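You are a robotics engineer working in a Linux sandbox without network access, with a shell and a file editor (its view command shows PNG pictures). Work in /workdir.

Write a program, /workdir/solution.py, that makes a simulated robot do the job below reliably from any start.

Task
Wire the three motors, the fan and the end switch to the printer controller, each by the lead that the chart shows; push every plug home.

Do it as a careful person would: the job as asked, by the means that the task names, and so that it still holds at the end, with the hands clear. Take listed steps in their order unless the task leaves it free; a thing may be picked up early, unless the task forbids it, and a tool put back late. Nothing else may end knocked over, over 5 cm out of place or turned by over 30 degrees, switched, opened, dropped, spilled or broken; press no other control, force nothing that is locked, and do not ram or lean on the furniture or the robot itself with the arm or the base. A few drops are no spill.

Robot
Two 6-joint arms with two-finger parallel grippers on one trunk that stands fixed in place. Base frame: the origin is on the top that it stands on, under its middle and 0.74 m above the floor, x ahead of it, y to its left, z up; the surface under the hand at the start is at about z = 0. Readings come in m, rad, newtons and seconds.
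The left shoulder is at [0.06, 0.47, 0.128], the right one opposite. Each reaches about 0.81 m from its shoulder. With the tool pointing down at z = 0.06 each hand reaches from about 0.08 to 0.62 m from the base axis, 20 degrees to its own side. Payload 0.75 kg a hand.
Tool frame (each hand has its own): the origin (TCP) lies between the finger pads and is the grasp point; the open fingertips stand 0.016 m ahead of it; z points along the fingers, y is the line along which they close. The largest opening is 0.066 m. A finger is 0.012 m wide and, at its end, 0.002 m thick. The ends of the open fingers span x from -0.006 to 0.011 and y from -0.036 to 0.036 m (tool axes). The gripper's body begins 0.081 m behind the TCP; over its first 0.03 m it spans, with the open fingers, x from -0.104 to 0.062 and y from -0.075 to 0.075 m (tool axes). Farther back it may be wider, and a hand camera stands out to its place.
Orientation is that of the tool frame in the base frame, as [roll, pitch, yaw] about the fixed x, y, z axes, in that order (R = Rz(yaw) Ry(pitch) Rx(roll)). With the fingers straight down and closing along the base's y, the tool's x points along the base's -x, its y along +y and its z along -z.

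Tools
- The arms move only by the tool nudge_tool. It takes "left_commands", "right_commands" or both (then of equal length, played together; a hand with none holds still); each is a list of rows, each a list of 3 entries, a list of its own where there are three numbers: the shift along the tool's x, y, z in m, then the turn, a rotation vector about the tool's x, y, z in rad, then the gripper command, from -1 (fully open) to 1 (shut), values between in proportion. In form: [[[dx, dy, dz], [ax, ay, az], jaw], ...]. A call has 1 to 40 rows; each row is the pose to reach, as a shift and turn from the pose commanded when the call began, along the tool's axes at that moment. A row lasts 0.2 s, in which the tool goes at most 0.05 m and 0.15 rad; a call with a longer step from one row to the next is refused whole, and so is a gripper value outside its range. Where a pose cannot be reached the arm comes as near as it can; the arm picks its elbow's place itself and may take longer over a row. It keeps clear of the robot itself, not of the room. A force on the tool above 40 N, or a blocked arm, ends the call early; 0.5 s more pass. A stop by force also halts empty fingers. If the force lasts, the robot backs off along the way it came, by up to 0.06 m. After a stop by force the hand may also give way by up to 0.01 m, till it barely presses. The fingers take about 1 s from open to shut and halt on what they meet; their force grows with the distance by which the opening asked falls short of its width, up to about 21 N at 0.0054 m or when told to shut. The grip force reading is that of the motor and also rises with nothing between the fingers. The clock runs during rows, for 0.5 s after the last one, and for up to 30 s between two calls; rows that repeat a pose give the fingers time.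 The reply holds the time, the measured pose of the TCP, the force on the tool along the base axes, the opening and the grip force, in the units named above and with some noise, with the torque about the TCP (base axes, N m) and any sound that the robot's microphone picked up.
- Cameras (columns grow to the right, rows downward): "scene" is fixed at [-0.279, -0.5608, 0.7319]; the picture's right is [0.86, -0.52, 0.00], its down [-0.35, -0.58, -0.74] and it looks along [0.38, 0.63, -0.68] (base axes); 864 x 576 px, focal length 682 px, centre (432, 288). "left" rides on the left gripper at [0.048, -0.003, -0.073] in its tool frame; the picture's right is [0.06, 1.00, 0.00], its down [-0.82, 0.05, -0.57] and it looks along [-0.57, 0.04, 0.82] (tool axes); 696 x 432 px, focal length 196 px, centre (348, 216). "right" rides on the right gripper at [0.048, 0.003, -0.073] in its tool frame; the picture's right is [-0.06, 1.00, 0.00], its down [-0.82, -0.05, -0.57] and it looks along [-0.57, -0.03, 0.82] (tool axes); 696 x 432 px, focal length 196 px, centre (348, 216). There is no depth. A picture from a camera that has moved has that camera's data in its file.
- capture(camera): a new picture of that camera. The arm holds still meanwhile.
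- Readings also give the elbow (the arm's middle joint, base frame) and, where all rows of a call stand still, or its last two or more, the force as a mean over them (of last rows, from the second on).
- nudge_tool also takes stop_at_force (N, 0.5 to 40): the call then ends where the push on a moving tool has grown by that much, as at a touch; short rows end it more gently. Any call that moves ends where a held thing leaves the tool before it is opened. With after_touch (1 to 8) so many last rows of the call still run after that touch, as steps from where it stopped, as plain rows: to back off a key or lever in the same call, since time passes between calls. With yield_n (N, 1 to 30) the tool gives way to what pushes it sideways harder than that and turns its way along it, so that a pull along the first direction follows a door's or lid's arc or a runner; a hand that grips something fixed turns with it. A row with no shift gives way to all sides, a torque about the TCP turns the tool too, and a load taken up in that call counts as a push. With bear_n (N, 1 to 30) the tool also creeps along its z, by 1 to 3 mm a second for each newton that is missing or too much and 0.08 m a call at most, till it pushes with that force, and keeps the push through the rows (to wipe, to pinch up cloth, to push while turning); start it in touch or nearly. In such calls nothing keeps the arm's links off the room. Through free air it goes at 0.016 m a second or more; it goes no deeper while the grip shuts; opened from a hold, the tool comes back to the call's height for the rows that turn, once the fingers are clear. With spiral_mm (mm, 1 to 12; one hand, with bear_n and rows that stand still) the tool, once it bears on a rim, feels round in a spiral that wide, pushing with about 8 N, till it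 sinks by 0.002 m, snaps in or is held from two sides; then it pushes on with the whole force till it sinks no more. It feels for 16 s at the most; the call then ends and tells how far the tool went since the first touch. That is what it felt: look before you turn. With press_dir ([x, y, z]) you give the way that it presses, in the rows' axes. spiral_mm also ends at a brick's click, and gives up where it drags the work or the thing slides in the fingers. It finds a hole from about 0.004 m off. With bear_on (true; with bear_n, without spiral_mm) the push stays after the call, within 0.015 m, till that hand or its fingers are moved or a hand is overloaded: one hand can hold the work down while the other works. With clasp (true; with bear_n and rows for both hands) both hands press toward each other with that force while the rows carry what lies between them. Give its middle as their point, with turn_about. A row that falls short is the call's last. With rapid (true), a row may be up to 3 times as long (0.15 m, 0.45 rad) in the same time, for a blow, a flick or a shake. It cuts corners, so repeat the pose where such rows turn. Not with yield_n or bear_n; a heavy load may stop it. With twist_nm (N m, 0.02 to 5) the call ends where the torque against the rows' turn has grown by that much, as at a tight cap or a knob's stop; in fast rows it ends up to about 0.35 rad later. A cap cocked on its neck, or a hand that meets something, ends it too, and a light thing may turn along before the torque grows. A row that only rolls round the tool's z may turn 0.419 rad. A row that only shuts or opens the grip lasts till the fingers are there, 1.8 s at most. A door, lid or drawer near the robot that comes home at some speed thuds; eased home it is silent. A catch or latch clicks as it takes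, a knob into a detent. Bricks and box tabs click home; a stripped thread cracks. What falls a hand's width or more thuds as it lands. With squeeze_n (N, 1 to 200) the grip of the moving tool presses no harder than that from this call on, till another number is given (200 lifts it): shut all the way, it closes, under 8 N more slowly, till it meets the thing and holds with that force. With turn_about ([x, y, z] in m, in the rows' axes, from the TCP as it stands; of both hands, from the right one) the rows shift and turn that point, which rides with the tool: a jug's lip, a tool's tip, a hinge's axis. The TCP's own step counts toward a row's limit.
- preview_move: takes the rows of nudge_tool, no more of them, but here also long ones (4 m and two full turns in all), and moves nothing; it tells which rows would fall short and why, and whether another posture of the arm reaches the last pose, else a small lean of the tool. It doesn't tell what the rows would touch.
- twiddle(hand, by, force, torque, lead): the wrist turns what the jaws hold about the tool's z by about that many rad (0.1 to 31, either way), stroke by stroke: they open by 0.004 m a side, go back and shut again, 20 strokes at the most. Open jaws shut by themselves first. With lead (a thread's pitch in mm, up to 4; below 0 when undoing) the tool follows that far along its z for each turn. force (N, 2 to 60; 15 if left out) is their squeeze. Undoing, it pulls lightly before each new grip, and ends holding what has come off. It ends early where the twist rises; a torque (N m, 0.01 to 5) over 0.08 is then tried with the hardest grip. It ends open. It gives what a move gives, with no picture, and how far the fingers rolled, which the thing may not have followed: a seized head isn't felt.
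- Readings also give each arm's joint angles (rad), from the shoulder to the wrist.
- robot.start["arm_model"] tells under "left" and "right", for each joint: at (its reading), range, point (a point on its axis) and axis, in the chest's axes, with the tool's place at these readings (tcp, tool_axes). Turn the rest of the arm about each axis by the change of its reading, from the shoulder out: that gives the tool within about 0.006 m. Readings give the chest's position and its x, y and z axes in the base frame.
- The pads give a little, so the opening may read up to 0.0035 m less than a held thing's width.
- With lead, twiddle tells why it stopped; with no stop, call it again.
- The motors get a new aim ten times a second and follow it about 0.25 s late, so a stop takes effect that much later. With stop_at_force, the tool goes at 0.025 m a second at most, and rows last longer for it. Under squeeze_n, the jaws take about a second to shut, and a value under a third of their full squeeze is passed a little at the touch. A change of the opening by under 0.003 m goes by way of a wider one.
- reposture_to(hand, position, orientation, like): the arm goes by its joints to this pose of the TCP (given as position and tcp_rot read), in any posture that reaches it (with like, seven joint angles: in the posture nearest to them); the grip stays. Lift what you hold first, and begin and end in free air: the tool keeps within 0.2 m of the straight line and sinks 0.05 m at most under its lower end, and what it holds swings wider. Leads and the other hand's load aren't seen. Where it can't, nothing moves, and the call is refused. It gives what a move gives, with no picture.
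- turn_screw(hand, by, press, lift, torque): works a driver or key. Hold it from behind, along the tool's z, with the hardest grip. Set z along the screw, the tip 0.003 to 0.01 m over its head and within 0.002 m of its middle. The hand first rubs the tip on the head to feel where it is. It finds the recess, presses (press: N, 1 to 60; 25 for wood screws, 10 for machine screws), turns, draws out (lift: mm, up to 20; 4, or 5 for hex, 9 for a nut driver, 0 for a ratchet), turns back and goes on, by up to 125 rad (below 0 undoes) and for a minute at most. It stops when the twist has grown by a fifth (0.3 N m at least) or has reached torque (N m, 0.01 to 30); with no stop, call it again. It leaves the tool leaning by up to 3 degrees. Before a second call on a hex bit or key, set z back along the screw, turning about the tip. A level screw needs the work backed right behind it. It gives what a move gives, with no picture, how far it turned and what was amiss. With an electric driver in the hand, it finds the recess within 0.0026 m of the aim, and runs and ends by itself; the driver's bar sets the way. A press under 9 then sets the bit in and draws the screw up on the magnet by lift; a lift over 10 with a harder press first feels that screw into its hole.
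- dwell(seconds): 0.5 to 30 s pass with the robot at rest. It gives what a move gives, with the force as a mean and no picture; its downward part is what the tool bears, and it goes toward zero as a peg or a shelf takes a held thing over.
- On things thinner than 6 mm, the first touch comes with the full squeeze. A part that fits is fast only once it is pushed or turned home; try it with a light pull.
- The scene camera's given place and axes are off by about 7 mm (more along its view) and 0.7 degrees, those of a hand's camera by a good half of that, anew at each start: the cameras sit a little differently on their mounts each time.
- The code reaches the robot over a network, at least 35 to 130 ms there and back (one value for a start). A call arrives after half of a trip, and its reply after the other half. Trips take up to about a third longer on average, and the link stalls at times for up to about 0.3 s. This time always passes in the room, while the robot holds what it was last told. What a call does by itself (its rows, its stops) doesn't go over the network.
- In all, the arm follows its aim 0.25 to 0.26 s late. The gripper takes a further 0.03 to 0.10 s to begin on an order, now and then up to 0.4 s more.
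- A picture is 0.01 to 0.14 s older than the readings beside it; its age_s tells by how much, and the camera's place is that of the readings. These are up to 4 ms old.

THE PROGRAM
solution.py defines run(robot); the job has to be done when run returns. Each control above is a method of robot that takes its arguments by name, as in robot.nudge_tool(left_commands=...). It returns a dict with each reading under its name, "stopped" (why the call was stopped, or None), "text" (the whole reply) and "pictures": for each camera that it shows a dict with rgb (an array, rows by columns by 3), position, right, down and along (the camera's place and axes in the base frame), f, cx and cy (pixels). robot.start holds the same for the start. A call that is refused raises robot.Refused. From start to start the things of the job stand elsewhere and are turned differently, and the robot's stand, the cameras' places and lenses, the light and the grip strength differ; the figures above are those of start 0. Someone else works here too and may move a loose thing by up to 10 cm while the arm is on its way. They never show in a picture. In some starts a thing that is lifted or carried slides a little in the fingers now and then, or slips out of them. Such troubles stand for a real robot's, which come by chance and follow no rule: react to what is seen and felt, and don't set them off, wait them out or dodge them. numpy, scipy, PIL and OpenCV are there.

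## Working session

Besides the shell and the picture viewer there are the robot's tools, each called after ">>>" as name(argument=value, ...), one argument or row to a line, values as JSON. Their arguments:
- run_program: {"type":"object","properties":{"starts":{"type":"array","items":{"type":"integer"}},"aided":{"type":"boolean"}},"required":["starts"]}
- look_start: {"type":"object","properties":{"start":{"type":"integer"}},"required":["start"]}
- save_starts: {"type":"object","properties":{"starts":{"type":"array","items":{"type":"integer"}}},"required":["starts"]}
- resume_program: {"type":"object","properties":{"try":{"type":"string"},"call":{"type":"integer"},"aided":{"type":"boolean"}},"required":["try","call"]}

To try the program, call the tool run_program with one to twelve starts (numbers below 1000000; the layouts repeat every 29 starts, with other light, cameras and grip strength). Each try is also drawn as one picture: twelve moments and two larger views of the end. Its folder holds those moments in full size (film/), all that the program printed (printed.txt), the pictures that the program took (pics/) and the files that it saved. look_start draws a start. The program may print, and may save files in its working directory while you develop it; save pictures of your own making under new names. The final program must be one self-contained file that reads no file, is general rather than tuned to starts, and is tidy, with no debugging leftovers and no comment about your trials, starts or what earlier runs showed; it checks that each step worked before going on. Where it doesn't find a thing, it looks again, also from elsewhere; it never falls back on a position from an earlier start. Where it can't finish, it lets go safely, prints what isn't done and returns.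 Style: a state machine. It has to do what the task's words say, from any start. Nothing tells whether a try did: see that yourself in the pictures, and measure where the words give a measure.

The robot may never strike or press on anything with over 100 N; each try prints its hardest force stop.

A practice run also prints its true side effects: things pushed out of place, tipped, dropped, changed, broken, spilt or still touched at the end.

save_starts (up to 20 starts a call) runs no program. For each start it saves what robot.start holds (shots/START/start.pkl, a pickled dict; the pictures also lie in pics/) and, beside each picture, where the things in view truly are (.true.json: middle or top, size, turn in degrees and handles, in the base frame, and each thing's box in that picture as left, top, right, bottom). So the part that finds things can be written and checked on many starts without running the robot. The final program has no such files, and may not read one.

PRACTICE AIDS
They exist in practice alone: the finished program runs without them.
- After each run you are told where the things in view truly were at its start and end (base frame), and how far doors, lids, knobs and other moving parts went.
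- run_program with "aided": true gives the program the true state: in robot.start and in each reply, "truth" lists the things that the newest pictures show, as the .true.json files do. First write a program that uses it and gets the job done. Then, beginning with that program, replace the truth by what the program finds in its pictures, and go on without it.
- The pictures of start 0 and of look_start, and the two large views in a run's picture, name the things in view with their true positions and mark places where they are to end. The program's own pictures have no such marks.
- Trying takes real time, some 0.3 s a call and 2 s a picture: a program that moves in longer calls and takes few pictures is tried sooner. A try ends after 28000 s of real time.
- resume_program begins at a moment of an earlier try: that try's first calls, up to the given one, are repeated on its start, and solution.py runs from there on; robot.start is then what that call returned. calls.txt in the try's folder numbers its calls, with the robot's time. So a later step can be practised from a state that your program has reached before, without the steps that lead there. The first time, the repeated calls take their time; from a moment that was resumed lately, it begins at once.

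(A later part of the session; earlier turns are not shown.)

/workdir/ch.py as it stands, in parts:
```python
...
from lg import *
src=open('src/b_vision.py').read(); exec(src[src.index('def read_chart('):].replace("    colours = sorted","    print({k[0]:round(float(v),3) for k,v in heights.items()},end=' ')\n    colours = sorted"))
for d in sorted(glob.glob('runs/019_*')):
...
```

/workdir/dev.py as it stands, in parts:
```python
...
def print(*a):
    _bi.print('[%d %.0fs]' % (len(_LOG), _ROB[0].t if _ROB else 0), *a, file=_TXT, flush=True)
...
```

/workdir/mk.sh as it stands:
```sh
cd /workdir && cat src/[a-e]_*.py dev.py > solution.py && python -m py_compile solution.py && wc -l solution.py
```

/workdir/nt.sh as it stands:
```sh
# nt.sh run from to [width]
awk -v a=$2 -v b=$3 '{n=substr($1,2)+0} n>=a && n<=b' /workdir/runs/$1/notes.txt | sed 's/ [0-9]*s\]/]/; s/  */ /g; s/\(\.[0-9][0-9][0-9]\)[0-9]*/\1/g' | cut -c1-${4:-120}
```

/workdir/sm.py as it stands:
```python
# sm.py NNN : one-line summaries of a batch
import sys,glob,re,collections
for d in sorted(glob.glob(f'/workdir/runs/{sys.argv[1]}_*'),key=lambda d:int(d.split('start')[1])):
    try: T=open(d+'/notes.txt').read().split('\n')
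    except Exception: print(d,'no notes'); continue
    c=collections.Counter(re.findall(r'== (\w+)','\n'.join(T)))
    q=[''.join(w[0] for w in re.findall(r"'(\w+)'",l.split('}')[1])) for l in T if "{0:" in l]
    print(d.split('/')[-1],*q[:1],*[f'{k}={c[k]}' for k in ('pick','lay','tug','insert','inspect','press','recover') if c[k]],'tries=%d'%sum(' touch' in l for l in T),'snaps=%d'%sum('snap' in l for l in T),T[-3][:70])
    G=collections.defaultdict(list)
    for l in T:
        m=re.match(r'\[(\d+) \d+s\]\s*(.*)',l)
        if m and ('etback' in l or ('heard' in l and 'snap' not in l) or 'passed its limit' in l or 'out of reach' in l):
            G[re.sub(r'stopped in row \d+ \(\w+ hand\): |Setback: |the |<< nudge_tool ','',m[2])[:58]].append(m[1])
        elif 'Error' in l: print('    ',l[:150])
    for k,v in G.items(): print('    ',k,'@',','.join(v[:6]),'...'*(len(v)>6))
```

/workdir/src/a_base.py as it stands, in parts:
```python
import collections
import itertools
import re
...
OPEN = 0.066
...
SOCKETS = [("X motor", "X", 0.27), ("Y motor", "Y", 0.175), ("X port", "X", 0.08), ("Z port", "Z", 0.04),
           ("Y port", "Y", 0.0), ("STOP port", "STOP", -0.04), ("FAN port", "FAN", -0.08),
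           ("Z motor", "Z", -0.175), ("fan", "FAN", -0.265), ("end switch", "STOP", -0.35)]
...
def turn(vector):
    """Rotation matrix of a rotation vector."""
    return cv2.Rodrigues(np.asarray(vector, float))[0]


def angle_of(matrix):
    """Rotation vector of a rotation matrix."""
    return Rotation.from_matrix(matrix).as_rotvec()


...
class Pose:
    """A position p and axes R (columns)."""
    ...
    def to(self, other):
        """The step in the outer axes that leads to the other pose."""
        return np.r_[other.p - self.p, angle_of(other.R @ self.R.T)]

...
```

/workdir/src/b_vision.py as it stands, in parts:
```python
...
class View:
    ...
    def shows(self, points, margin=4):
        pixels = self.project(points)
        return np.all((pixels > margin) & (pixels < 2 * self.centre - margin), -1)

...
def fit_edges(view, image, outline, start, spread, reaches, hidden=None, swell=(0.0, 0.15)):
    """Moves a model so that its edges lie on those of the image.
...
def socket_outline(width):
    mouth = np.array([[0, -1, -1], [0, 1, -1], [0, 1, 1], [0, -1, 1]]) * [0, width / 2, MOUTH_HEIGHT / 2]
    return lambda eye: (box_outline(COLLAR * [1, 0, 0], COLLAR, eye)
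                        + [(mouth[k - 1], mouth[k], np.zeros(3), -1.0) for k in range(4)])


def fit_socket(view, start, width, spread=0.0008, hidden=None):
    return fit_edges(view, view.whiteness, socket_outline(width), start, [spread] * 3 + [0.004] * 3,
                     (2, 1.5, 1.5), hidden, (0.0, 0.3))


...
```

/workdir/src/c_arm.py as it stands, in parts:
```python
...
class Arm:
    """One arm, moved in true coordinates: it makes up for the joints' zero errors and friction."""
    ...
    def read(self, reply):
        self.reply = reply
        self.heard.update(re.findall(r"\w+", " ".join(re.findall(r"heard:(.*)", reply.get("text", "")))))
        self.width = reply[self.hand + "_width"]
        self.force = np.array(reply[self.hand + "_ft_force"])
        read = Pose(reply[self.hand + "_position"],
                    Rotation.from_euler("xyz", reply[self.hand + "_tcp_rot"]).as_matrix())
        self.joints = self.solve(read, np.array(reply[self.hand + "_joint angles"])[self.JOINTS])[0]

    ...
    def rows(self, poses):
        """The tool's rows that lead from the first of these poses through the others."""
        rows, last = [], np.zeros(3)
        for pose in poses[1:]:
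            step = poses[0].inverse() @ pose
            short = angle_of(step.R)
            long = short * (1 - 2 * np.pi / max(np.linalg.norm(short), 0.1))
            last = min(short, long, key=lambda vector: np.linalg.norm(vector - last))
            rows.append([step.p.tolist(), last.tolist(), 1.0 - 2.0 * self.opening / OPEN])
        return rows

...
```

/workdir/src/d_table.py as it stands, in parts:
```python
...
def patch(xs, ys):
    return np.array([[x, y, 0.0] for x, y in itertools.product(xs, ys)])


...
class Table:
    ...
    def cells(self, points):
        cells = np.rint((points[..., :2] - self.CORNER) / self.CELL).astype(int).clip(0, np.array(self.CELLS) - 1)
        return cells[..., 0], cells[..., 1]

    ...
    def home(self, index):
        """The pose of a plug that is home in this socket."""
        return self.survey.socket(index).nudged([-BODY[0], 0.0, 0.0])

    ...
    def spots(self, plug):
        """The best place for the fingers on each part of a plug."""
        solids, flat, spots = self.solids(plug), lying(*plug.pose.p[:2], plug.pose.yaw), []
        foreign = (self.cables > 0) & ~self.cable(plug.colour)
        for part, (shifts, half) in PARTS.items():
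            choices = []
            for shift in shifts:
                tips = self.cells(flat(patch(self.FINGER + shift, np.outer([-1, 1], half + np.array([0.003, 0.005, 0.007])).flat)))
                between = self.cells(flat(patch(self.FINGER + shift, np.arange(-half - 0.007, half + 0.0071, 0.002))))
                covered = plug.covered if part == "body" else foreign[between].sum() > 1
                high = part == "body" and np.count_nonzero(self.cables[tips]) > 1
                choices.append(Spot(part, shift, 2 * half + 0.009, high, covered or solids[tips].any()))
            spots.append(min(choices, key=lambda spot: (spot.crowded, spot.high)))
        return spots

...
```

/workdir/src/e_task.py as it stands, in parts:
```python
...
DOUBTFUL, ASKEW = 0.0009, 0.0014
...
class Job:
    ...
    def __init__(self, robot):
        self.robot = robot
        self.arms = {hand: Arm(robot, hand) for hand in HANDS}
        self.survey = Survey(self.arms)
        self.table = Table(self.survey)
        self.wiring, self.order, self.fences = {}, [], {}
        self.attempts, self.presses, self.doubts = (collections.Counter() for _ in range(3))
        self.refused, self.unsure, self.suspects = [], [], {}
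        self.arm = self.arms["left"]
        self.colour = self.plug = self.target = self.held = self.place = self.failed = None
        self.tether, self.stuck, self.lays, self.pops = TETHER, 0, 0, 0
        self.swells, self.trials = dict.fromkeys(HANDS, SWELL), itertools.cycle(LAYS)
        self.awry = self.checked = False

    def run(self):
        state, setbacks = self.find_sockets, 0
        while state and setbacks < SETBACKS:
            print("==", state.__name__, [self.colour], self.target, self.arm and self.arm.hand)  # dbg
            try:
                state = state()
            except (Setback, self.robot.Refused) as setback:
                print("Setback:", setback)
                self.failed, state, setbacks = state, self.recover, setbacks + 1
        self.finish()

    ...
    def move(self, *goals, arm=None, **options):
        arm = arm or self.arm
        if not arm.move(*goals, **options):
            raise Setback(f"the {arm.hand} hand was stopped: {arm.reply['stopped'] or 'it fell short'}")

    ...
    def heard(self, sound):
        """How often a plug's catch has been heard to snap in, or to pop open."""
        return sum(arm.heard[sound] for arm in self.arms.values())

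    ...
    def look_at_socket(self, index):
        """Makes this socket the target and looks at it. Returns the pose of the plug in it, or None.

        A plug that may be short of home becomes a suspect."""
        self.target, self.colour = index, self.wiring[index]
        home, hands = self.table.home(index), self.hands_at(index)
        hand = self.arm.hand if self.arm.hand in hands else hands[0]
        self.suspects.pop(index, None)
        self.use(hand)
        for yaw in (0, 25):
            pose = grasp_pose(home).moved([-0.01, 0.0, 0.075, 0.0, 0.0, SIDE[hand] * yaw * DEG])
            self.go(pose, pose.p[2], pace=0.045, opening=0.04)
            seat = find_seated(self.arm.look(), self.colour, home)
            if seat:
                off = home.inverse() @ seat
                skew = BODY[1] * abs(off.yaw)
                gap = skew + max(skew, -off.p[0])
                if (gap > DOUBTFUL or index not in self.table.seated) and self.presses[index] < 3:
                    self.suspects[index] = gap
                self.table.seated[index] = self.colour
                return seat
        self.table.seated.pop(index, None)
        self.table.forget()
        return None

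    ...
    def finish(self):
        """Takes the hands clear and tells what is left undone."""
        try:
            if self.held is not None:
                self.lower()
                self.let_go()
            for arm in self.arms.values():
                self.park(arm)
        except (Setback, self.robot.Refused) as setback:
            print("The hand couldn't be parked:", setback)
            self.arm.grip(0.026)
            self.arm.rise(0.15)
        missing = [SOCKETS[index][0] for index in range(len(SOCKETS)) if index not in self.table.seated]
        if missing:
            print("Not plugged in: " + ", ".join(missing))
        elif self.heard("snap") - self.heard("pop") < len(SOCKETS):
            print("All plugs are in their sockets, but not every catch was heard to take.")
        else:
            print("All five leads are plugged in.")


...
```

```bash
cd /workdir; python - <<'E'
def sub(path, a, b):
    s=open(path).read(); assert s.count(a)==1,(path,a,s.count(a)); open(path,'w').write(s.replace(a,b))
sub('src/c_arm.py','''            short = angle_of(step.R)
            long = short * (1 - 2 * np.pi / max(np.linalg.norm(short), 0.1))
            last = min(short, long, key=lambda vector: np.linalg.norm(vector - last))
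            rows.append([step.p.tolist(), last.tolist(), 1.0 - 2.0 * self.opening / OPEN])
''','''            vector = angle_of(step.R)
            past_half_turn = np.linalg.norm(last) > 2 and vector @ last < 0
            last = vector * (1 - 2 * np.pi / np.linalg.norm(vector)) if past_half_turn else vector
            rows.append([step.p.tolist(), last.tolist(), 1.0 - 2.0 * self.opening / OPEN])
''')
E
sh nt.sh 025_start92 218 245 190 | head -30; echo; sh nt.sh 025_start101 55 80 190 | head -24; echo;  sh nt.sh 025_start103 80 104 190 | head -24; cat ss.py | head -20
```

```text
[220] near <red 0.255 -0.101 z6.8 yaw1 s0.85> boX bo noX 
[221] spot boot facing 1 right
[224] at [-0.864 -0.479 -0.775] [-0.2 1.6 3.5]
[225] width 0.004 [-0.2 1.2 5. ]
[227] == lay ['red'] 0 right
[228] lay at [0.204 0.016 0.006] 0.0 
[230] << nudge_tool ['heard: thud', 'stopped in row 10 (right hand): the held thing left the tool; the commanded pose is now the measured one']
[230] Setback: the right hand was stopped: stopped in row 10 (right hand): the held thing left the tool; the commanded pose is now the measured one
[230] == recover ['red'] 0 right
[235] == choose ['red'] 0 right
[238] plugs red [<red 0.238 -0.046 z6.0 yaw18 s0.83>, <red 0.256 -0.181 z5.9 yaw1 s0.83>] ['bo bo no ', 'bo bo no ']
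[238] == pick ['red'] 0 right
[243] near <red 0.238 -0.047 z6.4 yaw18 s0.84> bo bo no 
[244] spot body facing 18 left

[56] at [-1.42 0.787 2.436] [ 3.7 13.5 4.3]
[57] width 0.014 [ 0.7 1. -0.4]
[58] held [ 4.657 0.056 13.065] [ -0.266 -2.428 -25.303] 0.964 -0.343
[58] tip [ 3.577 -0.071 -4.184] -17.260
[59] held [ 4.379 0.013 13.318] [ -0.601 -4.917 -25.098] 0.963 -0.325
[61] == lay ['green'] 7 right
[62] lay at [0.128 0.033 0.006] -25.0 
[64] << nudge_tool ['stopped in row 8 (right hand): the held thing left the tool; the commanded pose is now the measured one']
[64] Setback: the right hand was stopped: stopped in row 8 (right hand): the held thing left the tool; the commanded pose is now the measured one
[64] == recover ['green'] 7 right
[69] == choose ['green'] 7 right
[74] plugs green [<green 0.148 0.181 z5.9 yaw-30 s0.89>, <green 0.105 0.096 z6.0 yaw-33 s0.83>] ['bo bo no ', 'bo bo no ']
[74] == pick ['green'] 7 left
[80] near <green 0.105 0.095 z4.9 yaw-33 s0.83> bo bo no 

[80] near <red 0.133 -0.090 z7.3 yaw21 s0.78> bo^ bo noX 
[81] spot body facing 21 left
[84] at [-0.519 -0.89 -0.809] [-2.4 12.4 -0.1]
[85] width 0.014 [-0.9 7.5 1.7]
[86] held [ 2.893 -1.09 13.938] [ 0.285 0.313 20.897] 0.999 -0.250
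[86] tip [ 2.911 1.074 -2.044] 0.525
[87] again [ -5.895 -3.53 0.062 7.357 -18.037 -0.048]
[91] held [ 3.04 -1.085 15.066] [ 0.252 1.194 21.741] 0.999 -0.231
[92] tip [3.185 1.045 0.239] 21.431
[92] == carry ['red'] 0 left
[92] Setback: the left hand has no way to [0.226 0.272 0.07 ]
[92] == recover ['red'] 0 left
[93] == lay ['red'] 0 left
[93] Setback: there is no way to a free place
[93] == recover ['red'] 0 left
[94] << nudge_tool ["stopped in row 3 (left hand): the force on the tool changed by as much as was asked; the commanded pose now lies on the row's line, as far along as the tool got"]
[98] == choose ['red'] 0 left
[103] plugs red [<red 0.137 -0.088 z6.0 yaw19 s0.75>, <red 0.161 -0.165 z6.4 yaw20 s0.86>] ['bo^ bo noX ', 'bo bo no ']
[103] == pick ['red'] 0 right
import glob,re,sys,os
from lg import *
for f in sorted(sum([glob.glob(f'runs/{b}_*/log.pkl') for b in sys.argv[1:]],[])):
    d=f.split('/')[1]; L=load(d); last=0; out=[]
    for i,(n,kw,r,_) in enumerate(L):
        m=re.search(r'stops so far: (\d+)',r.get('text',''))
        if m and int(m[1])!=last:
            last=int(m[1]); out.append((i,last,r.get('stopped'),[k for k in kw if 'comm' not in k]))
    if out: print(d,out[:8])
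```

```bash
cd /workdir; cat > fin.sh <<'E'
cd /workdir && cat src/[a-e]_*.py | grep -v '# dbg$' > final.py && python -m py_compile final.py && wc -l final.py && awk 'length>120{print FILENAME":"FNR": "length": "$0}' final.py
E
sh fin.sh; python -m pyflakes final.py 2>&1 | head; python -m pycodestyle --version 2>&1 | head -1; cat > lint.py <<'E'
import ast,collections,re
src=open('final.py').read(); t=ast.parse(src)
words=collections.Counter(re.findall(r'\w+',src))
for n in ast.walk(t):
    if isinstance(n,(ast.FunctionDef,ast.ClassDef)) and words[n.name]<2 and not n.name.startswith('__'): print('unused def',n.name)
    if isinstance(n,ast.FunctionDef):
        loads={x.id for x in ast.walk(n) if isinstance(x,ast.Name) and isinstance(x.ctx,ast.Load)}
        for a in n.args.args:
            if a.arg not in loads and a.arg!='self': print('unused arg',n.name,a.arg)
        for x in ast.walk(n):
            if isinstance(x,ast.Name) and isinstance(x.ctx,ast.Store) and x.id not in loads and x.id!='_': print('unused var',n.name,x.id)
for n in t.body:
    if isinstance(n,ast.Assign):
        for x in ast.walk(n.targets[0]):
            if isinstance(x,ast.Name) and words[x.id]<2: print('unused const',x.id)
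st={x.attr for x in ast.walk(t) if isinstance(x,ast.Attribute) and isinstance(x.ctx,ast.Store)}
ld={x.attr for x in ast.walk(t) if isinstance(x,ast.Attribute) and isinstance(x.ctx,ast.Load)}
print('attrs never read',st-ld)
E
python lint.py; grep -n "print" final.py; grep -n "^ *#" final.py | cut -c1-150
```

```text
1696 final.py
final.py:940: 131:                 tips = self.cells(flat(patch(self.FINGER + shift, np.outer([-1, 1], half + np.array([0.003, 0.005, 0.007])).flat)))
final.py:1348: 122:         """Measures how the plug lies in the fingers. Returns the picture and the fit, which is None if it isn't there."""
python3.13: No module named pyflakes
python3.13: No module named pycodestyle
attrs never read {'force'}
1061:                print("Setback:", setback)
1100:            print("Looking from short of the place:", setback)
1683:            print("The hand couldn't be parked:", setback)
1688:            print("Not plugged in: " + ", ".join(missing))
1690:            print("All plugs are in their sockets, but not every catch was heard to take.")
1692:            print("All five leads are plugged in.")
20:# A plug's frame lies in the middle of its coloured body: x toward the nose, z across the flat sides.
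26:# A socket's frame lies in the middle of its mouth: x inward, z up.
32:# The row of sockets from left to right: name, the port that it belongs to, and its place along the row.
41:# ---------------------------------------------------------------- geometry
125:# ---------------------------------------------------------------- pictures
247:# ---------------------------------------------------------------- plugs
403:# ---------------------------------------------------------------- sockets
483:# ---------------------------------------------------------------- chart
508:# ---------------------------------------------------------------- arms
540:        # For each joint: by how much its aim is off, and by how much it trails that aim.
743:# ---------------------------------------------------------------- calibration
828:# ---------------------------------------------------------------- the table
834:# A place for the fingers on a plug: how far along it, how wide they open, and whether cables lie under their tips.
977:# ---------------------------------------------------------------- the job
984:# Gaps between a plug's shoulder and its socket at which its catch may be open, and at which it sits askew.
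987:# Headings in degrees and distances from the lead's other end at which to try a plug that won't lie well.
990:# What the opening reads with the fingers shut on something.
993:# Hand poses as (x, y to the hand's own side, z, yaw to its own side, tilt), angles in degrees.
1065:    # ------------------------------------------------------------ moving
1110:    # ------------------------------------------------------------ what is known
1146:    # ------------------------------------------------------------ states: getting to know the place
1190:    # ------------------------------------------------------------ states: taking a plug
1465:    # ------------------------------------------------------------ states: putting a plug down
1509:    # ------------------------------------------------------------ states: plugging in
1591:    # ------------------------------------------------------------ states: checking
1646:    # ------------------------------------------------------------ states: ending
```

```bash
cd /workdir; python - <<'E'
def sub(path, a, b):
    s=open(path).read(); assert s.count(a)==1,(path,a,s.count(a)); open(path,'w').write(s.replace(a,b))
A,B,C,D,T=['src/'+n+'.py' for n in ('a_base','b_vision','c_arm','d_table','e_task')]
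sub(A,'import collections\n','''"""Wires three motors, a fan and an end switch to a printer controller, by the leads that the chart shows.

The hand cameras find the row of sockets, which also calibrates both arms, and read the chart. Each plug
is then found, taken, laid down again or handed over if need be, sighted against its socket and pushed in
till its catch is heard. At the end every socket is looked at, and a plug that stands out is pressed home.
The class Job at the end of this file is the state machine.
"""

import collections
''')
sub(B,'''def fit_socket(view, start, width, spread=0.0008, hidden=None):
    return fit_edges(view, view.whiteness, socket_outline(width), start, [spread] * 3 + [0.004] * 3,
                     (2, 1.5, 1.5), hidden, (0.0, 0.3))''','''def fit_socket(view, start, width, spread=0.0008):
    return fit_edges(view, view.whiteness, socket_outline(width), start, [spread] * 3 + [0.004] * 3,
                     (2, 1.5, 1.5), swell=(0.0, 0.3))''')
sub(C,'''        self.force = np.array(reply[self.hand + "_ft_force"])\n''','''        self.force = np.array(reply[self.hand + "_ft_force"])  # dbg\n''')
sub(D,'''            choices = []
            for shift in shifts:
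                tips = self.cells(flat(patch(self.FINGER + shift, np.outer([-1, 1], half + np.array([0.003, 0.005, 0.007])).flat)))
''','''            choices, beside = [], half + np.array([0.003, 0.005, 0.007])
            for shift in shifts:
                tips = self.cells(flat(patch(self.FINGER + shift, np.r_[-beside, beside])))
''')
sub(T,'''Measures how the plug lies in the fingers. Returns the picture and the fit, which is None if it isn't there.''',
      '''Measures how the plug lies in the fingers. Returns the picture and the fit, None if it isn't there.''')
sub(T,'''        self.refused, self.unsure, self.suspects = [], [], {}
''','''        self.refused, self.unsure, self.suspects, self.gaps = [], [], {}, {}
''')
sub(T,'''                gap = skew + max(skew, -off.p[0])
''','''                gap = self.gaps[index] = skew + max(skew, -off.p[0])
''')
sub(T,'''        missing = [SOCKETS[index][0] for index in range(len(SOCKETS)) if index not in self.table.seated]
        if missing:
            print("Not plugged in: " + ", ".join(missing))
''','''        undone = [name + (" (no plug)" if index not in self.table.seated else " (plug not quite home)")
                  for index, (name, _, _) in enumerate(SOCKETS)
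                  if index not in self.table.seated or self.gaps.get(index, 0.0) > ASKEW]
        if undone:
            print("Not done: " + ", ".join(undone))
''')
sub(T,'''            except (Setback, self.robot.Refused) as setback:
                print("Setback:", setback)
''','''            except (Setback, self.robot.Refused, ValueError, cv2.error) as setback:
                if not isinstance(setback, Setback): print("ERROR", _tb.format_exc())  # dbg
                print("Setback:", setback)
''')
sub(T,'''f"the {arm.hand} hand was stopped: {arm.reply['stopped'] or 'it fell short'}"''','''f"the {arm.hand} hand didn't get there: {arm.reply['stopped'] or 'it fell short'}"''')
E
sh fin.sh; python lint.py; python - <<'E'
exec(open('/workdir/final.py').read())
rng=np.random.default_rng(0); a=Arm.__new__(Arm); a.opening=0.03; worst=jump=0
for t in range(400):
    ax=rng.normal(size=3); ax/=np.linalg.norm(ax); base=Pose(rng.normal(size=3),turn(rng.normal(size=3)))
    ang=np.linspace(0,rng.uniform(0,5.8),25) if t%2 else np.r_[0,0.07,0.07,rng.normal(size=5)*0.002,0]
    P=[base@Pose([0,0,0],turn(ax*x)@turn(rng.normal(size=3)*0.0005*(k>0))) for k,x in enumerate(ang)]
    R=a.rows(P); worst=max(worst,max(np.abs((base@Pose(r[0],turn(r[1]))).to(p)).max() for r,p in zip(R,P[1:])))
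    jump=max(jump,np.abs(np.diff([r[1] for r in R],axis=0)).max())
print(worst,jump)
E
sh mk.sh
```

```text
1705 final.py
attrs never read set()
1.8241321100889132e-15 0.22936481839048461
1772 solution.py
```

>>> run_program(
  starts=[116,126,119,130,132,133,118,120,122,124,128,129],
  aided=true,
)

```text
start 116: the program ran to its end; ended at 2382 s after 1901 calls; force stops 0; side effects: none; picture: runs/026_start116/film.png
truly, at the start (base frame, m): red lead middle [0.066, -0.079, 0.003]; red plug middle [0.176, -0.022, 0.006], turned -81.0 degrees; red plug middle [0.188, -0.101, 0.006], turned -81.0 degrees; blue lead middle [0.076, 0.287, 0.003]; blue plug middle [0.177, 0.358, 0.006], turned -73.0 degrees; blue plug middle [0.201, 0.281, 0.006], turned -74.0 degrees; green lead middle [0.081, 0.214, 0.003]; green plug middle [0.195, 0.218, 0.006], turned -110.0 degrees; green plug middle [0.194, 0.152, 0.006], turned -104.0 degrees; yellow lead middle [0.011, -0.24, 0.003]; yellow plug middle [0.135, -0.242, 0.006], turned -110.0 degrees; yellow plug middle [0.107, -0.318, 0.006], turned -110.0 degrees; purple lead middle [0.116, -0.01, 0.003]; purple plug middle [0.208, 0.069, 0.006], turned -69.0 degrees; purple plug middle [0.236, -0.006, 0.006], turned -69.0 degrees; wiring chart middle [0.508, -0.033, 0.133], turned -96.0 degrees
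truly, at the end (base frame, m): red lead middle [0.214, 0.121, 0.021]; red plug middle [0.276, 0.08, 0.03], turned 90.0 degrees; red plug middle [0.277, 0.27, 0.03], turned -90.0 degrees; blue lead middle [0.189, 0.083, 0.016]; blue plug middle [0.276, 0.175, 0.03], turned -90.0 degrees; blue plug middle [0.276, 0.0, 0.03], turned -91.0 degrees; green lead middle [0.187, -0.049, 0.023]; green plug middle [0.276, 0.04, 0.03], turned -90.0 degrees; green plug middle [0.276, -0.175, 0.03], turned -92.0 degrees; yellow lead middle [0.165, -0.172, 0.015]; yellow plug middle [0.276, -0.08, 0.03], turned -89.0 degrees; yellow plug middle [0.276, -0.264, 0.03], turned -93.0 degrees; purple lead middle [0.233, -0.201, 0.022]; purple plug middle [0.277, -0.04, 0.03], turned -90.0 degrees; purple plug middle [0.276, -0.35, 0.03], turned 89.0 degrees; wiring chart middle [0.508, -0.033, 0.133], turned -96.0 degrees
[1902 2382s] All five leads are plugged in.

start 126: the program ran to its end; ended at 1044 s after 818 calls; force stops 0; side effects: none; picture: runs/026_start126/film.png
truly, at the start (base frame, m): red lead middle [0.115, -0.04, 0.003]; red plug middle [0.243, -0.014, 0.006], turned -109.0 degrees; red plug middle [0.217, -0.09, 0.006], turned -109.0 degrees; blue lead middle [0.072, 0.329, 0.003]; blue plug middle [0.196, 0.34, 0.006], turned -104.0 degrees; blue plug middle [0.176, 0.262, 0.006], turned -104.0 degrees; green lead middle [0.126, 0.161, 0.003]; green plug middle [0.25, 0.167, 0.006], turned -106.0 degrees; green plug middle [0.228, 0.09, 0.006], turned -106.0 degrees; yellow lead middle [0.095, -0.351, 0.003]; yellow plug middle [0.178, -0.259, 0.006], turned -61.0 degrees; yellow plug middle [0.217, -0.329, 0.006], turned -61.0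 degrees; purple lead middle [0.048, -0.001, 0.003]; purple plug middle [0.172, 0.008, 0.006], turned -105.0 degrees; purple plug middle [0.152, -0.07, 0.006], turned -105.0 degrees; wiring chart middle [0.511, -0.107, 0.133], turned -88.0 degrees
truly, at the end (base frame, m): red lead middle [0.175, 0.16, 0.015]; red plug middle [0.276, 0.27, 0.029], turned -90.0 degrees; red plug middle [0.276, 0.08, 0.03], turned -90.0 degrees; blue lead middle [0.165, 0.087, 0.014]; blue plug middle [0.276, 0.175, 0.029], turned -90.0 degrees; blue plug middle [0.276, 0.0, 0.03], turned -90.0 degrees; green lead middle [0.225, -0.058, 0.023]; green plug middle [0.276, 0.04, 0.03], turned 90.0 degrees; green plug middle [0.276, -0.175, 0.03], turned -90.0 degrees; yellow lead middle [0.167, -0.169, 0.011]; yellow plug middle [0.276, -0.08, 0.03], turned -91.0 degrees; yellow plug middle [0.276, -0.265, 0.029], turned -90.0 degrees; purple lead middle [0.191, -0.196, 0.016]; purple plug middle [0.276, -0.04, 0.03], turned -89.0 degrees; purple plug middle [0.277, -0.35, 0.03], turned -91.0 degrees; wiring chart middle [0.511, -0.107, 0.133], turned -88.0 degrees
[819 1044s] All five leads are plugged in.

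start 119: the program ran to its end; ended at 697 s after 544 calls; force stops 0; side effects: none; picture: runs/026_start119/film.png
truly, at the start (base frame, m): red lead middle [0.129, -0.132, 0.005]; red plug middle [0.246, -0.098, 0.006], turned -93.0 degrees; red plug middle [0.242, -0.178, 0.006], turned -93.0 degrees; blue lead middle [0.008, 0.318, 0.003]; blue plug middle [0.129, 0.292, 0.006], turned -121.0 degrees; blue plug middle [0.088, 0.224, 0.006], turned -121.0 degrees; green lead middle [0.079, 0.139, 0.003]; green plug middle [0.191, 0.193, 0.006], turned -83.0 degrees; green plug middle [0.2, 0.113, 0.006], turned -83.0 degrees; yellow lead middle [-0.023, -0.157, 0.002]; yellow plug middle [0.101, -0.163, 0.006], turned -111.0 degrees; yellow plug middle [0.071, -0.237, 0.006], turned -111.0 degrees; purple lead middle [0.124, -0.039, 0.003]; purple plug middle [0.22, 0.04, 0.006], turned -69.0 degrees; purple plug middle [0.248, -0.035, 0.006], turned -69.0 degrees; wiring chart middle [0.501, -0.097, 0.133], turned -94.0 degrees
truly, at the end (base frame, m): red lead middle [0.186, 0.137, 0.016]; red plug middle [0.277, 0.27, 0.03], turned -90.0 degrees; red plug middle [0.276, 0.08, 0.029], turned -89.0 degrees; blue lead middle [0.165, 0.086, 0.013]; blue plug middle [0.276, 0.175, 0.03], turned -90.0 degrees; blue plug middle [0.276, 0.0, 0.029], turned -90.0 degrees; green lead middle [0.17, -0.061, 0.014]; green plug middle [0.276, 0.04, 0.03], turned -90.0 degrees; green plug middle [0.276, -0.175, 0.03], turned -90.0 degrees; yellow lead middle [0.166, -0.172, 0.014]; yellow plug middle [0.276, -0.08, 0.03], turned -89.0 degrees; yellow plug middle [0.277, -0.265, 0.03], turned -90.0 degrees; purple lead middle [0.191,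 -0.194, 0.013]; purple plug middle [0.276, -0.04, 0.03], turned -90.0 degrees; purple plug middle [0.276, -0.35, 0.03], turned -91.0 degrees; wiring chart middle [0.501, -0.097, 0.133], turned -94.0 degrees
[545 697s] All five leads are plugged in.

start 130: the program ran to its end; ended at 681 s after 533 calls; force stops 0; side effects: none; picture: runs/026_start130/film.png
truly, at the start (base frame, m): red lead middle [0.014, -0.096, 0.003]; red plug middle [0.134, -0.064, 0.006], turned -93.0 degrees; red plug middle [0.129, -0.144, 0.006], turned -94.0 degrees; blue lead middle [0.007, 0.24, 0.004]; blue plug middle [0.129, 0.264, 0.006], turned -61.0 degrees; green lead middle [0.025, 0.203, 0.003]; green plug middle [0.148, 0.181, 0.006], turned -121.0 degrees; green plug middle [0.107, 0.111, 0.006], turned -115.0 degrees; yellow lead middle [0.116, -0.196, 0.003]; yellow plug middle [0.233, -0.152, 0.006], turned -89.0 degrees; yellow plug middle [0.234, -0.232, 0.006], turned -89.0 degrees; purple lead middle [0.098, -0.065, 0.003]; purple plug middle [0.187, 0.021, 0.006], turned -65.0 degrees; purple plug middle [0.221, -0.051, 0.006], turned -65.0 degrees; wiring chart middle [0.498, 0.056, 0.133], turned -89.0 degrees
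truly, at the end (base frame, m): red lead middle [0.188, 0.136, 0.016]; red plug middle [0.276, 0.27, 0.03], turned -90.0 degrees; red plug middle [0.277, 0.08, 0.03], turned -90.0 degrees; blue lead middle [0.165, 0.085, 0.014]; blue plug middle [0.276, 0.175, 0.03], turned -90.0 degrees; blue plug middle [0.277, 0.0, 0.03], turned -90.0 degrees; green lead middle [0.17, -0.062, 0.013]; green plug middle [0.277, 0.04, 0.03], turned -90.0 degrees; green plug middle [0.276, -0.175, 0.03], turned -90.0 degrees; yellow lead middle [0.167, -0.172, 0.012]; yellow plug middle [0.276, -0.08, 0.03], turned -90.0 degrees; yellow plug middle [0.276, -0.265, 0.03], turned -90.0 degrees; purple lead middle [0.19, -0.195, 0.018]; purple plug middle [0.276, -0.04, 0.03], turned -89.0 degrees; purple plug middle [0.276, -0.35, 0.03], turned -90.0 degrees; wiring chart middle [0.498, 0.056, 0.133], turned -89.0 degrees
[534 681s] All five leads are plugged in.

start 132: the program ran to its end; ended at 671 s after 545 calls; force stops 0; side effects: none; picture: runs/026_start132/film.png
truly, at the start (base frame, m): red lead middle [0.035, -0.17, 0.003]; red plug middle [0.131, -0.092, 0.006], turned -70.0 degrees; red plug middle [0.159, -0.166, 0.007], turned -70.0 degrees; blue lead middle [0.109, 0.352, 0.003]; blue plug middle [0.232, 0.366, 0.006], turned -103.0 degrees; blue plug middle [0.214, 0.288, 0.006], turned -103.0 degrees; green lead middle [0.134, 0.181, 0.003]; green plug middle [0.245, 0.237, 0.006], turned -82.0 degrees; green plug middle [0.256, 0.158, 0.006], turned -82.0 degrees; yellow lead middle [0.059, -0.203, 0.004]; yellow plug middle [0.179, -0.249, 0.006], turned -129.0 degrees; yellow plug middle [0.118, -0.307, 0.006], turned -127.0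 degrees; purple lead middle [0.069, -0.07, 0.003]; purple plug middle [0.155, 0.01, 0.006], turned -58.0 degrees; purple plug middle [0.197, -0.058, 0.006], turned -58.0 degrees; wiring chart middle [0.513, 0.001, 0.133], turned -87.0 degrees
truly, at the end (base frame, m): red lead middle [0.219, 0.114, 0.015]; red plug middle [0.276, 0.27, 0.03], turned -89.0 degrees; red plug middle [0.276, 0.08, 0.03], turned -89.0 degrees; blue lead middle [0.165, 0.085, 0.014]; blue plug middle [0.276, 0.175, 0.029], turned -90.0 degrees; blue plug middle [0.276, 0.0, 0.03], turned -90.0 degrees; green lead middle [0.17, -0.065, 0.013]; green plug middle [0.276, 0.04, 0.029], turned -90.0 degrees; green plug middle [0.276, -0.175, 0.03], turned -90.0 degrees; yellow lead middle [0.233, -0.109, 0.015]; yellow plug middle [0.276, -0.265, 0.03], turned -92.0 degrees; yellow plug middle [0.277, -0.08, 0.03], turned -90.0 degrees; purple lead middle [0.193, -0.188, 0.012]; purple plug middle [0.276, -0.04, 0.029], turned -88.0 degrees; purple plug middle [0.276, -0.349, 0.03], turned -91.0 degrees
[546 671s] All five leads are plugged in.

start 133: the program ran to its end; ended at 639 s after 528 calls; force stops 0; side effects: none; picture: runs/026_start133/film.png
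truly, at the start (base frame, m): red lead middle [0.118, -0.217, 0.003]; red plug middle [0.213, -0.168, 0.006], turned -64.0 degrees; red plug middle [0.249, -0.239, 0.006], turned -64.0 degrees; blue lead middle [0.108, 0.33, 0.003]; blue plug middle [0.209, 0.401, 0.006], turned -74.0 degrees; blue plug middle [0.231, 0.324, 0.006], turned -74.0 degrees; green lead middle [0.112, 0.079, 0.003]; green plug middle [0.178, 0.183, 0.006], turned -52.0 degrees; green plug middle [0.229, 0.121, 0.006], turned -52.0 degrees; yellow lead middle [0.047, -0.29, 0.003]; yellow plug middle [0.169, -0.267, 0.006], turned -98.0 degrees; yellow plug middle [0.157, -0.347, 0.006], turned -98.0 degrees; purple lead middle [0.104, 0.013, 0.004]; purple plug middle [0.216, 0.065, 0.006], turned -80.0 degrees; purple plug middle [0.224, -0.01, 0.006], turned -84.0 degrees; wiring chart middle [0.503, 0.118, 0.133], turned -90.0 degrees
truly, at the end (base frame, m): red lead middle [0.178, 0.153, 0.013]; red plug middle [0.276, 0.27, 0.03], turned -90.0 degrees; red plug middle [0.276, 0.08, 0.03], turned -90.0 degrees; blue lead middle [0.165, 0.087, 0.013]; blue plug middle [0.276, 0.175, 0.03], turned -90.0 degrees; blue plug middle [0.276, 0.0, 0.03], turned -90.0 degrees; green lead middle [0.183, -0.056, 0.013]; green plug middle [0.277, 0.04, 0.03], turned -90.0 degrees; green plug middle [0.277, -0.175, 0.03], turned -90.0 degrees; yellow lead middle [0.166, -0.173, 0.011]; yellow plug middle [0.276, -0.08, 0.03], turned -90.0 degrees; yellow plug middle [0.276, -0.265, 0.029], turned -90.0 degrees; purple lead middle [0.19, -0.193, 0.016]; purple plug middle [0.276, -0.04, 0.029], turned -90.0 degrees; purple plug middle [0.276, -0.35, 0.03], turned -91.0 degrees; wiring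 chart middle [0.503, 0.118, 0.133], turned -90.0 degrees
[529 639s] All five leads are plugged in.

start 118: the program ran to its end; ended at 682 s after 537 calls; force stops 0; side effects: none; picture: runs/026_start118/film.png
truly, at the start (base frame, m): red lead middle [0.017, -0.077, 0.003]; red plug middle [0.138, -0.101, 0.006], turned -120.0 degrees; red plug middle [0.098, -0.17, 0.006], turned -120.0 degrees; blue lead middle [0.124, 0.257, 0.003]; blue plug middle [0.239, 0.303, 0.006], turned -87.0 degrees; blue plug middle [0.243, 0.223, 0.006], turned -87.0 degrees; green lead middle [0.001, 0.125, 0.003]; green plug middle [0.124, 0.142, 0.006], turned -101.0 degrees; green plug middle [0.109, 0.064, 0.006], turned -101.0 degrees; yellow lead middle [0.013, -0.253, 0.003]; yellow plug middle [0.13, -0.213, 0.006], turned -90.0 degrees; yellow plug middle [0.131, -0.293, 0.006], turned -90.0 degrees; purple lead middle [0.094, -0.132, 0.007]; purple plug middle [0.202, -0.075, 0.006], turned -83.0 degrees; purple plug middle [0.212, -0.154, 0.006], turned -83.0 degrees; wiring chart middle [0.524, -0.057, 0.133], turned -89.0 degrees
truly, at the end (base frame, m): red lead middle [0.186, 0.136, 0.014]; red plug middle [0.276, 0.27, 0.029], turned -89.0 degrees; red plug middle [0.277, 0.08, 0.03], turned -90.0 degrees; blue lead middle [0.167, 0.099, 0.014]; blue plug middle [0.277, 0.175, 0.03], turned -90.0 degrees; blue plug middle [0.276, 0.0, 0.03], turned -90.0 degrees; green lead middle [0.171, -0.059, 0.013]; green plug middle [0.276, 0.04, 0.03], turned -90.0 degrees; green plug middle [0.276, -0.175, 0.03], turned -90.0 degrees; yellow lead middle [0.166, -0.172, 0.012]; yellow plug middle [0.276, -0.08, 0.03], turned -90.0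 degrees; yellow plug middle [0.276, -0.265, 0.03], turned -90.0 degrees; purple lead middle [0.19, -0.195, 0.018]; purple plug middle [0.276, -0.04, 0.03], turned -90.0 degrees; purple plug middle [0.276, -0.35, 0.03], turned -91.0 degrees; wiring chart middle [0.524, -0.057, 0.133], turned -89.0 degrees
[538 682s] All five leads are plugged in.

start 120: the program ran to its end; ended at 641 s after 524 calls; force stops 0; side effects: none; picture: runs/026_start120/film.png
truly, at the start (base frame, m): red lead middle [0.067, -0.181, 0.003]; red plug middle [0.159, -0.097, 0.006], turned -67.0 degrees; red plug middle [0.191, -0.171, 0.006], turned -67.0 degrees; blue lead middle [0.194, 0.487, 0.003]; blue plug middle [0.312, 0.45, 0.006], turned -126.0 degrees; blue plug middle [0.266, 0.386, 0.006], turned -126.0 degrees; green lead middle [0.052, 0.134, 0.004]; green plug middle [0.147, 0.222, 0.006], turned -58.0 degrees; green plug middle [0.163, 0.156, 0.006], turned -55.0 degrees; yellow lead middle [0.104, -0.285, 0.003]; yellow plug middle [0.227, -0.267, 0.006], turned -100.0 degrees; yellow plug middle [0.213, -0.346, 0.006], turned -100.0 degrees; purple lead middle [0.092, 0.055, 0.003]; purple plug middle [0.207, 0.096, 0.006], turned -86.0 degrees; purple plug middle [0.211, 0.02, 0.006], turned -90.0 degrees; wiring chart middle [0.512, -0.016, 0.133], turned -90.0 degrees
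truly, at the end (base frame, m): red lead middle [0.186, 0.187, 0.019]; red plug middle [0.276, 0.32, 0.03], turned -90.0 degrees; red plug middle [0.277, 0.13, 0.03], turned -90.0 degrees; blue lead middle [0.165, 0.136, 0.013]; blue plug middle [0.276, 0.225, 0.03], turned -90.0 degrees; blue plug middle [0.277, 0.05, 0.03], turned -90.0 degrees; green lead middle [0.171, -0.01, 0.014]; green plug middle [0.276, 0.09, 0.03], turned -90.0 degrees; green plug middle [0.276, -0.125, 0.03], turned -90.0 degrees; yellow lead middle [0.166, -0.124, 0.011]; yellow plug middle [0.276, -0.03, 0.03], turned -90.0 degrees; yellow plug middle [0.276, -0.215, 0.03], turned -90.0 degrees; purple lead middle [0.19, -0.143, 0.016]; purple plug middle [0.276, 0.01, 0.03], turned -90.0 degrees; purple plug middle [0.276, -0.3, 0.029], turned -91.0 degrees
[525 641s] All five leads are plugged in.

start 122: the program ran to its end; ended at 728 s after 576 calls; force stops 0; side effects: none; picture: runs/026_start122/film.png
truly, at the start (base frame, m): red lead middle [0.047, -0.208, 0.003]; red plug middle [0.139, -0.124, 0.006], turned -69.0 degrees; red plug middle [0.17, -0.198, 0.006], turned -68.0 degrees; blue lead middle [0.062, 0.266, 0.003]; blue plug middle [0.132, 0.368, 0.006], turned -53.0 degrees; blue plug middle [0.18, 0.304, 0.006], turned -53.0 degrees; green lead middle [0.065, 0.1, 0.003]; green plug middle [0.158, 0.181, 0.006], turned -67.0 degrees; green plug middle [0.189, 0.107, 0.006], turned -69.0 degrees; yellow lead middle [-0.024, -0.235, 0.002]; yellow plug middle [0.09, -0.182, 0.006], turned -81.0 degrees; yellow plug middle [0.097, -0.265, 0.006], turned -84.0 degrees; purple lead middle [0.076, -0.003, 0.004]; purple plug middle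 [0.2, 0.003, 0.006], turned -105.0 degrees; purple plug middle [0.178, -0.073, 0.006], turned -104.0 degrees; wiring chart middle [0.517, -0.089, 0.133], turned -87.0 degrees
truly, at the end (base frame, m): red lead middle [0.189, 0.135, 0.015]; red plug middle [0.276, 0.27, 0.03], turned -90.0 degrees; red plug middle [0.276, 0.08, 0.03], turned -90.0 degrees; blue lead middle [0.165, 0.087, 0.013]; blue plug middle [0.276, 0.175, 0.03], turned -90.0 degrees; blue plug middle [0.276, 0.0, 0.03], turned -90.0 degrees; green lead middle [0.17, -0.063, 0.013]; green plug middle [0.276, 0.04, 0.03], turned -90.0 degrees; green plug middle [0.277, -0.175, 0.03], turned -90.0 degrees; yellow lead middle [0.167, -0.172, 0.012]; yellow plug middle [0.277, -0.08, 0.03], turned -90.0 degrees; yellow plug middle [0.277, -0.265, 0.03], turned -90.0 degrees; purple lead middle [0.191, -0.193, 0.017]; purple plug middle [0.276, -0.04, 0.029], turned -90.0 degrees; purple plug middle [0.277, -0.35, 0.03], turned -90.0 degrees; wiring chart middle [0.517, -0.089, 0.133], turned -87.0 degrees
[577 728s] All five leads are plugged in.

start 124: the program ran to its end; ended at 654 s after 531 calls; force stops 0; side effects: none; picture: runs/026_start124/film.png
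truly, at the start (base frame, m): red lead middle [0.106, -0.119, 0.004]; red plug middle [0.231, -0.118, 0.006], turned -109.0 degrees; red plug middle [0.205, -0.194, 0.006], turned -109.0 degrees; blue lead middle [-0.051, 0.24, 0.0]; blue plug middle [0.055, 0.303, 0.006], turned -78.0 degrees; blue plug middle [0.072, 0.225, 0.006], turned -79.0 degrees; green lead middle [0.072, 0.207, 0.003]; green plug middle [0.195, 0.192, 0.006], turned -116.0 degrees; green plug middle [0.16, 0.12, 0.006], turned -116.0 degrees; yellow lead middle [0.093, -0.361, 0.003]; yellow plug middle [0.21, -0.32, 0.006], turned -89.0 degrees; yellow plug middle [0.21, -0.4, 0.006], turned -89.0 degrees; purple lead middle [0.115, -0.043, 0.003]; purple plug middle [0.185, 0.059, 0.006], turned -53.0 degrees; purple plug middle [0.233, -0.005, 0.006], turned -54.0 degrees; wiring chart middle [0.527, -0.075, 0.133], turned -90.0 degrees
truly, at the end (base frame, m): red lead middle [0.185, 0.139, 0.015]; red plug middle [0.277, 0.27, 0.03], turned -90.0 degrees; red plug middle [0.277, 0.08, 0.03], turned -90.0 degrees; blue lead middle [0.165, 0.084, 0.014]; blue plug middle [0.277, 0.175, 0.03], turned -90.0 degrees; blue plug middle [0.276, 0.0, 0.03], turned -90.0 degrees; green lead middle [0.172, -0.055, 0.013]; green plug middle [0.277, 0.04, 0.03], turned -90.0 degrees; green plug middle [0.276, -0.175, 0.03], turned -90.0 degrees; yellow lead middle [0.166, -0.173, 0.011]; yellow plug middle [0.276, -0.08, 0.029], turned -90.0 degrees; yellow plug middle [0.276, -0.265, 0.03], turned -90.0 degrees; purple lead middle [0.191, -0.195, 0.017]; purple plug middle [0.276, -0.04, 0.03], turned -89.0 degrees; purple plug middle [0.276, -0.35, 0.03], turned -90.0 degrees; wiring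 chart middle [0.527, -0.075, 0.133], turned -90.0 degrees
[532 654s] All five leads are plugged in.

start 128: the program ran to its end; ended at 620 s after 497 calls; force stops 0; side effects: none; picture: runs/026_start128/film.png
truly, at the start (base frame, m): red lead middle [0.096, -0.14, 0.003]; red plug middle [0.211, -0.095, 0.006], turned -88.0 degrees; red plug middle [0.214, -0.175, 0.006], turned -88.0 degrees; blue lead middle [-0.035, 0.192, 0.002]; blue plug middle [0.073, 0.252, 0.006], turned -80.0 degrees; blue plug middle [0.087, 0.173, 0.006], turned -80.0 degrees; green lead middle [-0.003, 0.066, 0.003]; green plug middle [0.119, 0.085, 0.006], turned -100.0 degrees; green plug middle [0.105, 0.006, 0.006], turned -100.0 degrees; yellow lead middle [0.121, -0.292, 0.003]; yellow plug middle [0.243, -0.268, 0.006], turned -98.0 degrees; yellow plug middle [0.232, -0.347, 0.006], turned -98.0 degrees; purple lead middle [0.099, 0.017, 0.003]; purple plug middle [0.221, 0.041, 0.006], turned -98.0 degrees; purple plug middle [0.21, -0.038, 0.006], turned -98.0 degrees; wiring chart middle [0.498, -0.018, 0.133], turned -88.0 degrees
truly, at the end (base frame, m): red lead middle [0.167, 0.176, 0.012]; red plug middle [0.276, 0.27, 0.029], turned -90.0 degrees; red plug middle [0.277, 0.08, 0.03], turned -90.0 degrees; blue lead middle [0.165, 0.086, 0.014]; blue plug middle [0.276, 0.175, 0.029], turned -90.0 degrees; blue plug middle [0.276, 0.0, 0.03], turned -90.0 degrees; green lead middle [0.17, -0.069, 0.014]; green plug middle [0.276, 0.04, 0.03], turned -90.0 degrees; green plug middle [0.277, -0.175, 0.03], turned -90.0 degrees; yellow lead middle [0.167, -0.179, 0.012]; yellow plug middle [0.276, -0.08, 0.03], turned -89.0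 degrees; yellow plug middle [0.276, -0.265, 0.03], turned -90.0 degrees; purple lead middle [0.19, -0.192, 0.017]; purple plug middle [0.276, -0.04, 0.03], turned -90.0 degrees; purple plug middle [0.276, -0.35, 0.03], turned -91.0 degrees; wiring chart middle [0.498, -0.018, 0.133], turned -88.0 degrees
[498 620s] All five leads are plugged in.

start 129: the program ran to its end; ended at 688 s after 570 calls; force stops 0; side effects: none; picture: runs/026_start129/film.png
truly, at the start (base frame, m): red lead middle [0.107, -0.136, 0.003]; red plug middle [0.216, -0.075, 0.006], turned -77.0 degrees; red plug middle [0.227, -0.148, 0.006], turned -81.0 degrees; blue lead middle [0.003, 0.25, 0.003]; blue plug middle [0.126, 0.234, 0.006], turned -116.0 degrees; blue plug middle [0.091, 0.162, 0.006], turned -116.0 degrees; green lead middle [0.128, 0.095, 0.003]; green plug middle [0.237, 0.128, 0.006], turned -95.0 degrees; green plug middle [0.23, 0.049, 0.006], turned -95.0 degrees; yellow lead middle [0.105, -0.338, 0.003]; yellow plug middle [0.227, -0.316, 0.006], turned -61.0 degrees; purple lead middle [0.076, -0.024, 0.003]; purple plug middle [0.176, 0.065, 0.006], turned -64.0 degrees; purple plug middle [0.19, -0.016, 0.006], turned -61.0 degrees; wiring chart middle [0.516, 0.018, 0.133], turned -86.0 degrees
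truly, at the end (base frame, m): red lead middle [0.174, 0.152, 0.014]; red plug middle [0.276, 0.27, 0.03], turned -89.0 degrees; red plug middle [0.276, 0.08, 0.03], turned -90.0 degrees; blue lead middle [0.165, 0.088, 0.014]; blue plug middle [0.276, 0.175, 0.03], turned -90.0 degrees; blue plug middle [0.276, 0.0, 0.03], turned -90.0 degrees; green lead middle [0.18, -0.054, 0.014]; green plug middle [0.276, 0.04, 0.03], turned -90.0 degrees; green plug middle [0.276, -0.175, 0.03], turned -90.0 degrees; yellow lead middle [0.167, -0.173, 0.012]; yellow plug middle [0.276, -0.08, 0.03], turned -90.0 degrees; yellow plug middle [0.277, -0.265, 0.03], turned -90.0 degrees; purple lead middle [0.19, -0.193, 0.017]; purple plug middle [0.276, -0.04, 0.029], turned -90.0 degrees; purple plug middle [0.276, -0.35, 0.03], turned -91.0 degrees
[571 688s] All five leads are plugged in.
```

```bash
cd /workdir; python sm.py 026 | cut -c1-170 | head -60; grep -c "ADRIFT\|ERROR" runs/026_*/notes.txt | tr '\n' ' '
```

```text
026_start116 rpygbrygbp pick=28 lay=15 tug=13 insert=18 inspect=53 press=2 recover=6 tries=18 snaps=18 [1902 2382s] All five leads are plugged in.
     ['heard: pop, pop'] @ 272,1062 
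     red lead can't be taken anywhere @ 373,380,387,394,401,408 
     ['heard: pop'] @ 466,550,1330,1537 
026_start118 rypgbrygbp pick=11 lay=1 insert=10 inspect=20 press=1 tries=10 snaps=10 [538 682s] All five leads are plugged in.
026_start119 rpygbrygbp pick=13 lay=3 insert=10 inspect=10 tries=10 snaps=10 [545 697s] All five leads are plugged in.
026_start120 rypgbrygbp pick=12 lay=3 tug=1 insert=10 inspect=10 tries=10 snaps=10 [525 641s] All five leads are plugged in.
026_start122 rypgbrygbp pick=14 lay=4 tug=1 insert=10 inspect=10 recover=1 tries=10 snaps=10 [577 728s] All five leads are plugged in.
     fingers didn't close on plug alone @ 241 
026_start124 rypgbrygbp pick=13 lay=3 insert=10 inspect=10 tries=10 snaps=10 [532 654s] All five leads are plugged in.
026_start126 ypgrbrygbp pick=19 lay=9 tug=2 insert=13 inspect=16 tries=12 snaps=12 [819 1044s] All five leads are plugged in.
     ['heard: pop, pop'] @ 336 
026_start128 rypgbrygbp pick=11 lay=1 insert=10 inspect=10 tries=10 snaps=10 [498 620s] All five leads are plugged in.
026_start129 rypgbrygbp pick=11 lay=2 tug=1 insert=10 inspect=20 press=1 tries=10 snaps=10 [571 688s] All five leads are plugged in.
026_start130 rpygbrygbp pick=12 lay=3 tug=1 insert=10 inspect=10 tries=10 snaps=10 [534 681s] All five leads are plugged in.
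026_start132 rpygbrygbp pick=12 lay=3 tug=1 insert=10 inspect=10 tries=10 snaps=10 [546 671s] All five leads are plugged in.
026_start133 rypgbrygbp pick=13 lay=3 insert=11 inspect=10 tries=10 snaps=10 [529 639s] All five leads are plugged in.
runs/026_start116/notes.txt:0 runs/026_start118/notes.txt:0 runs/026_start119/notes.txt:0 runs/026_start120/notes.txt:0 runs/026_start122/notes.txt:0 runs/026_start124/notes.txt:0 runs/026_start126/notes.txt:0 runs/026_start128/notes.txt:0 runs/026_start129/notes.txt:0 runs/026_start130/notes.txt:0 runs/026_start132/notes.txt:0 runs/026_start133/notes.txt:0 
```

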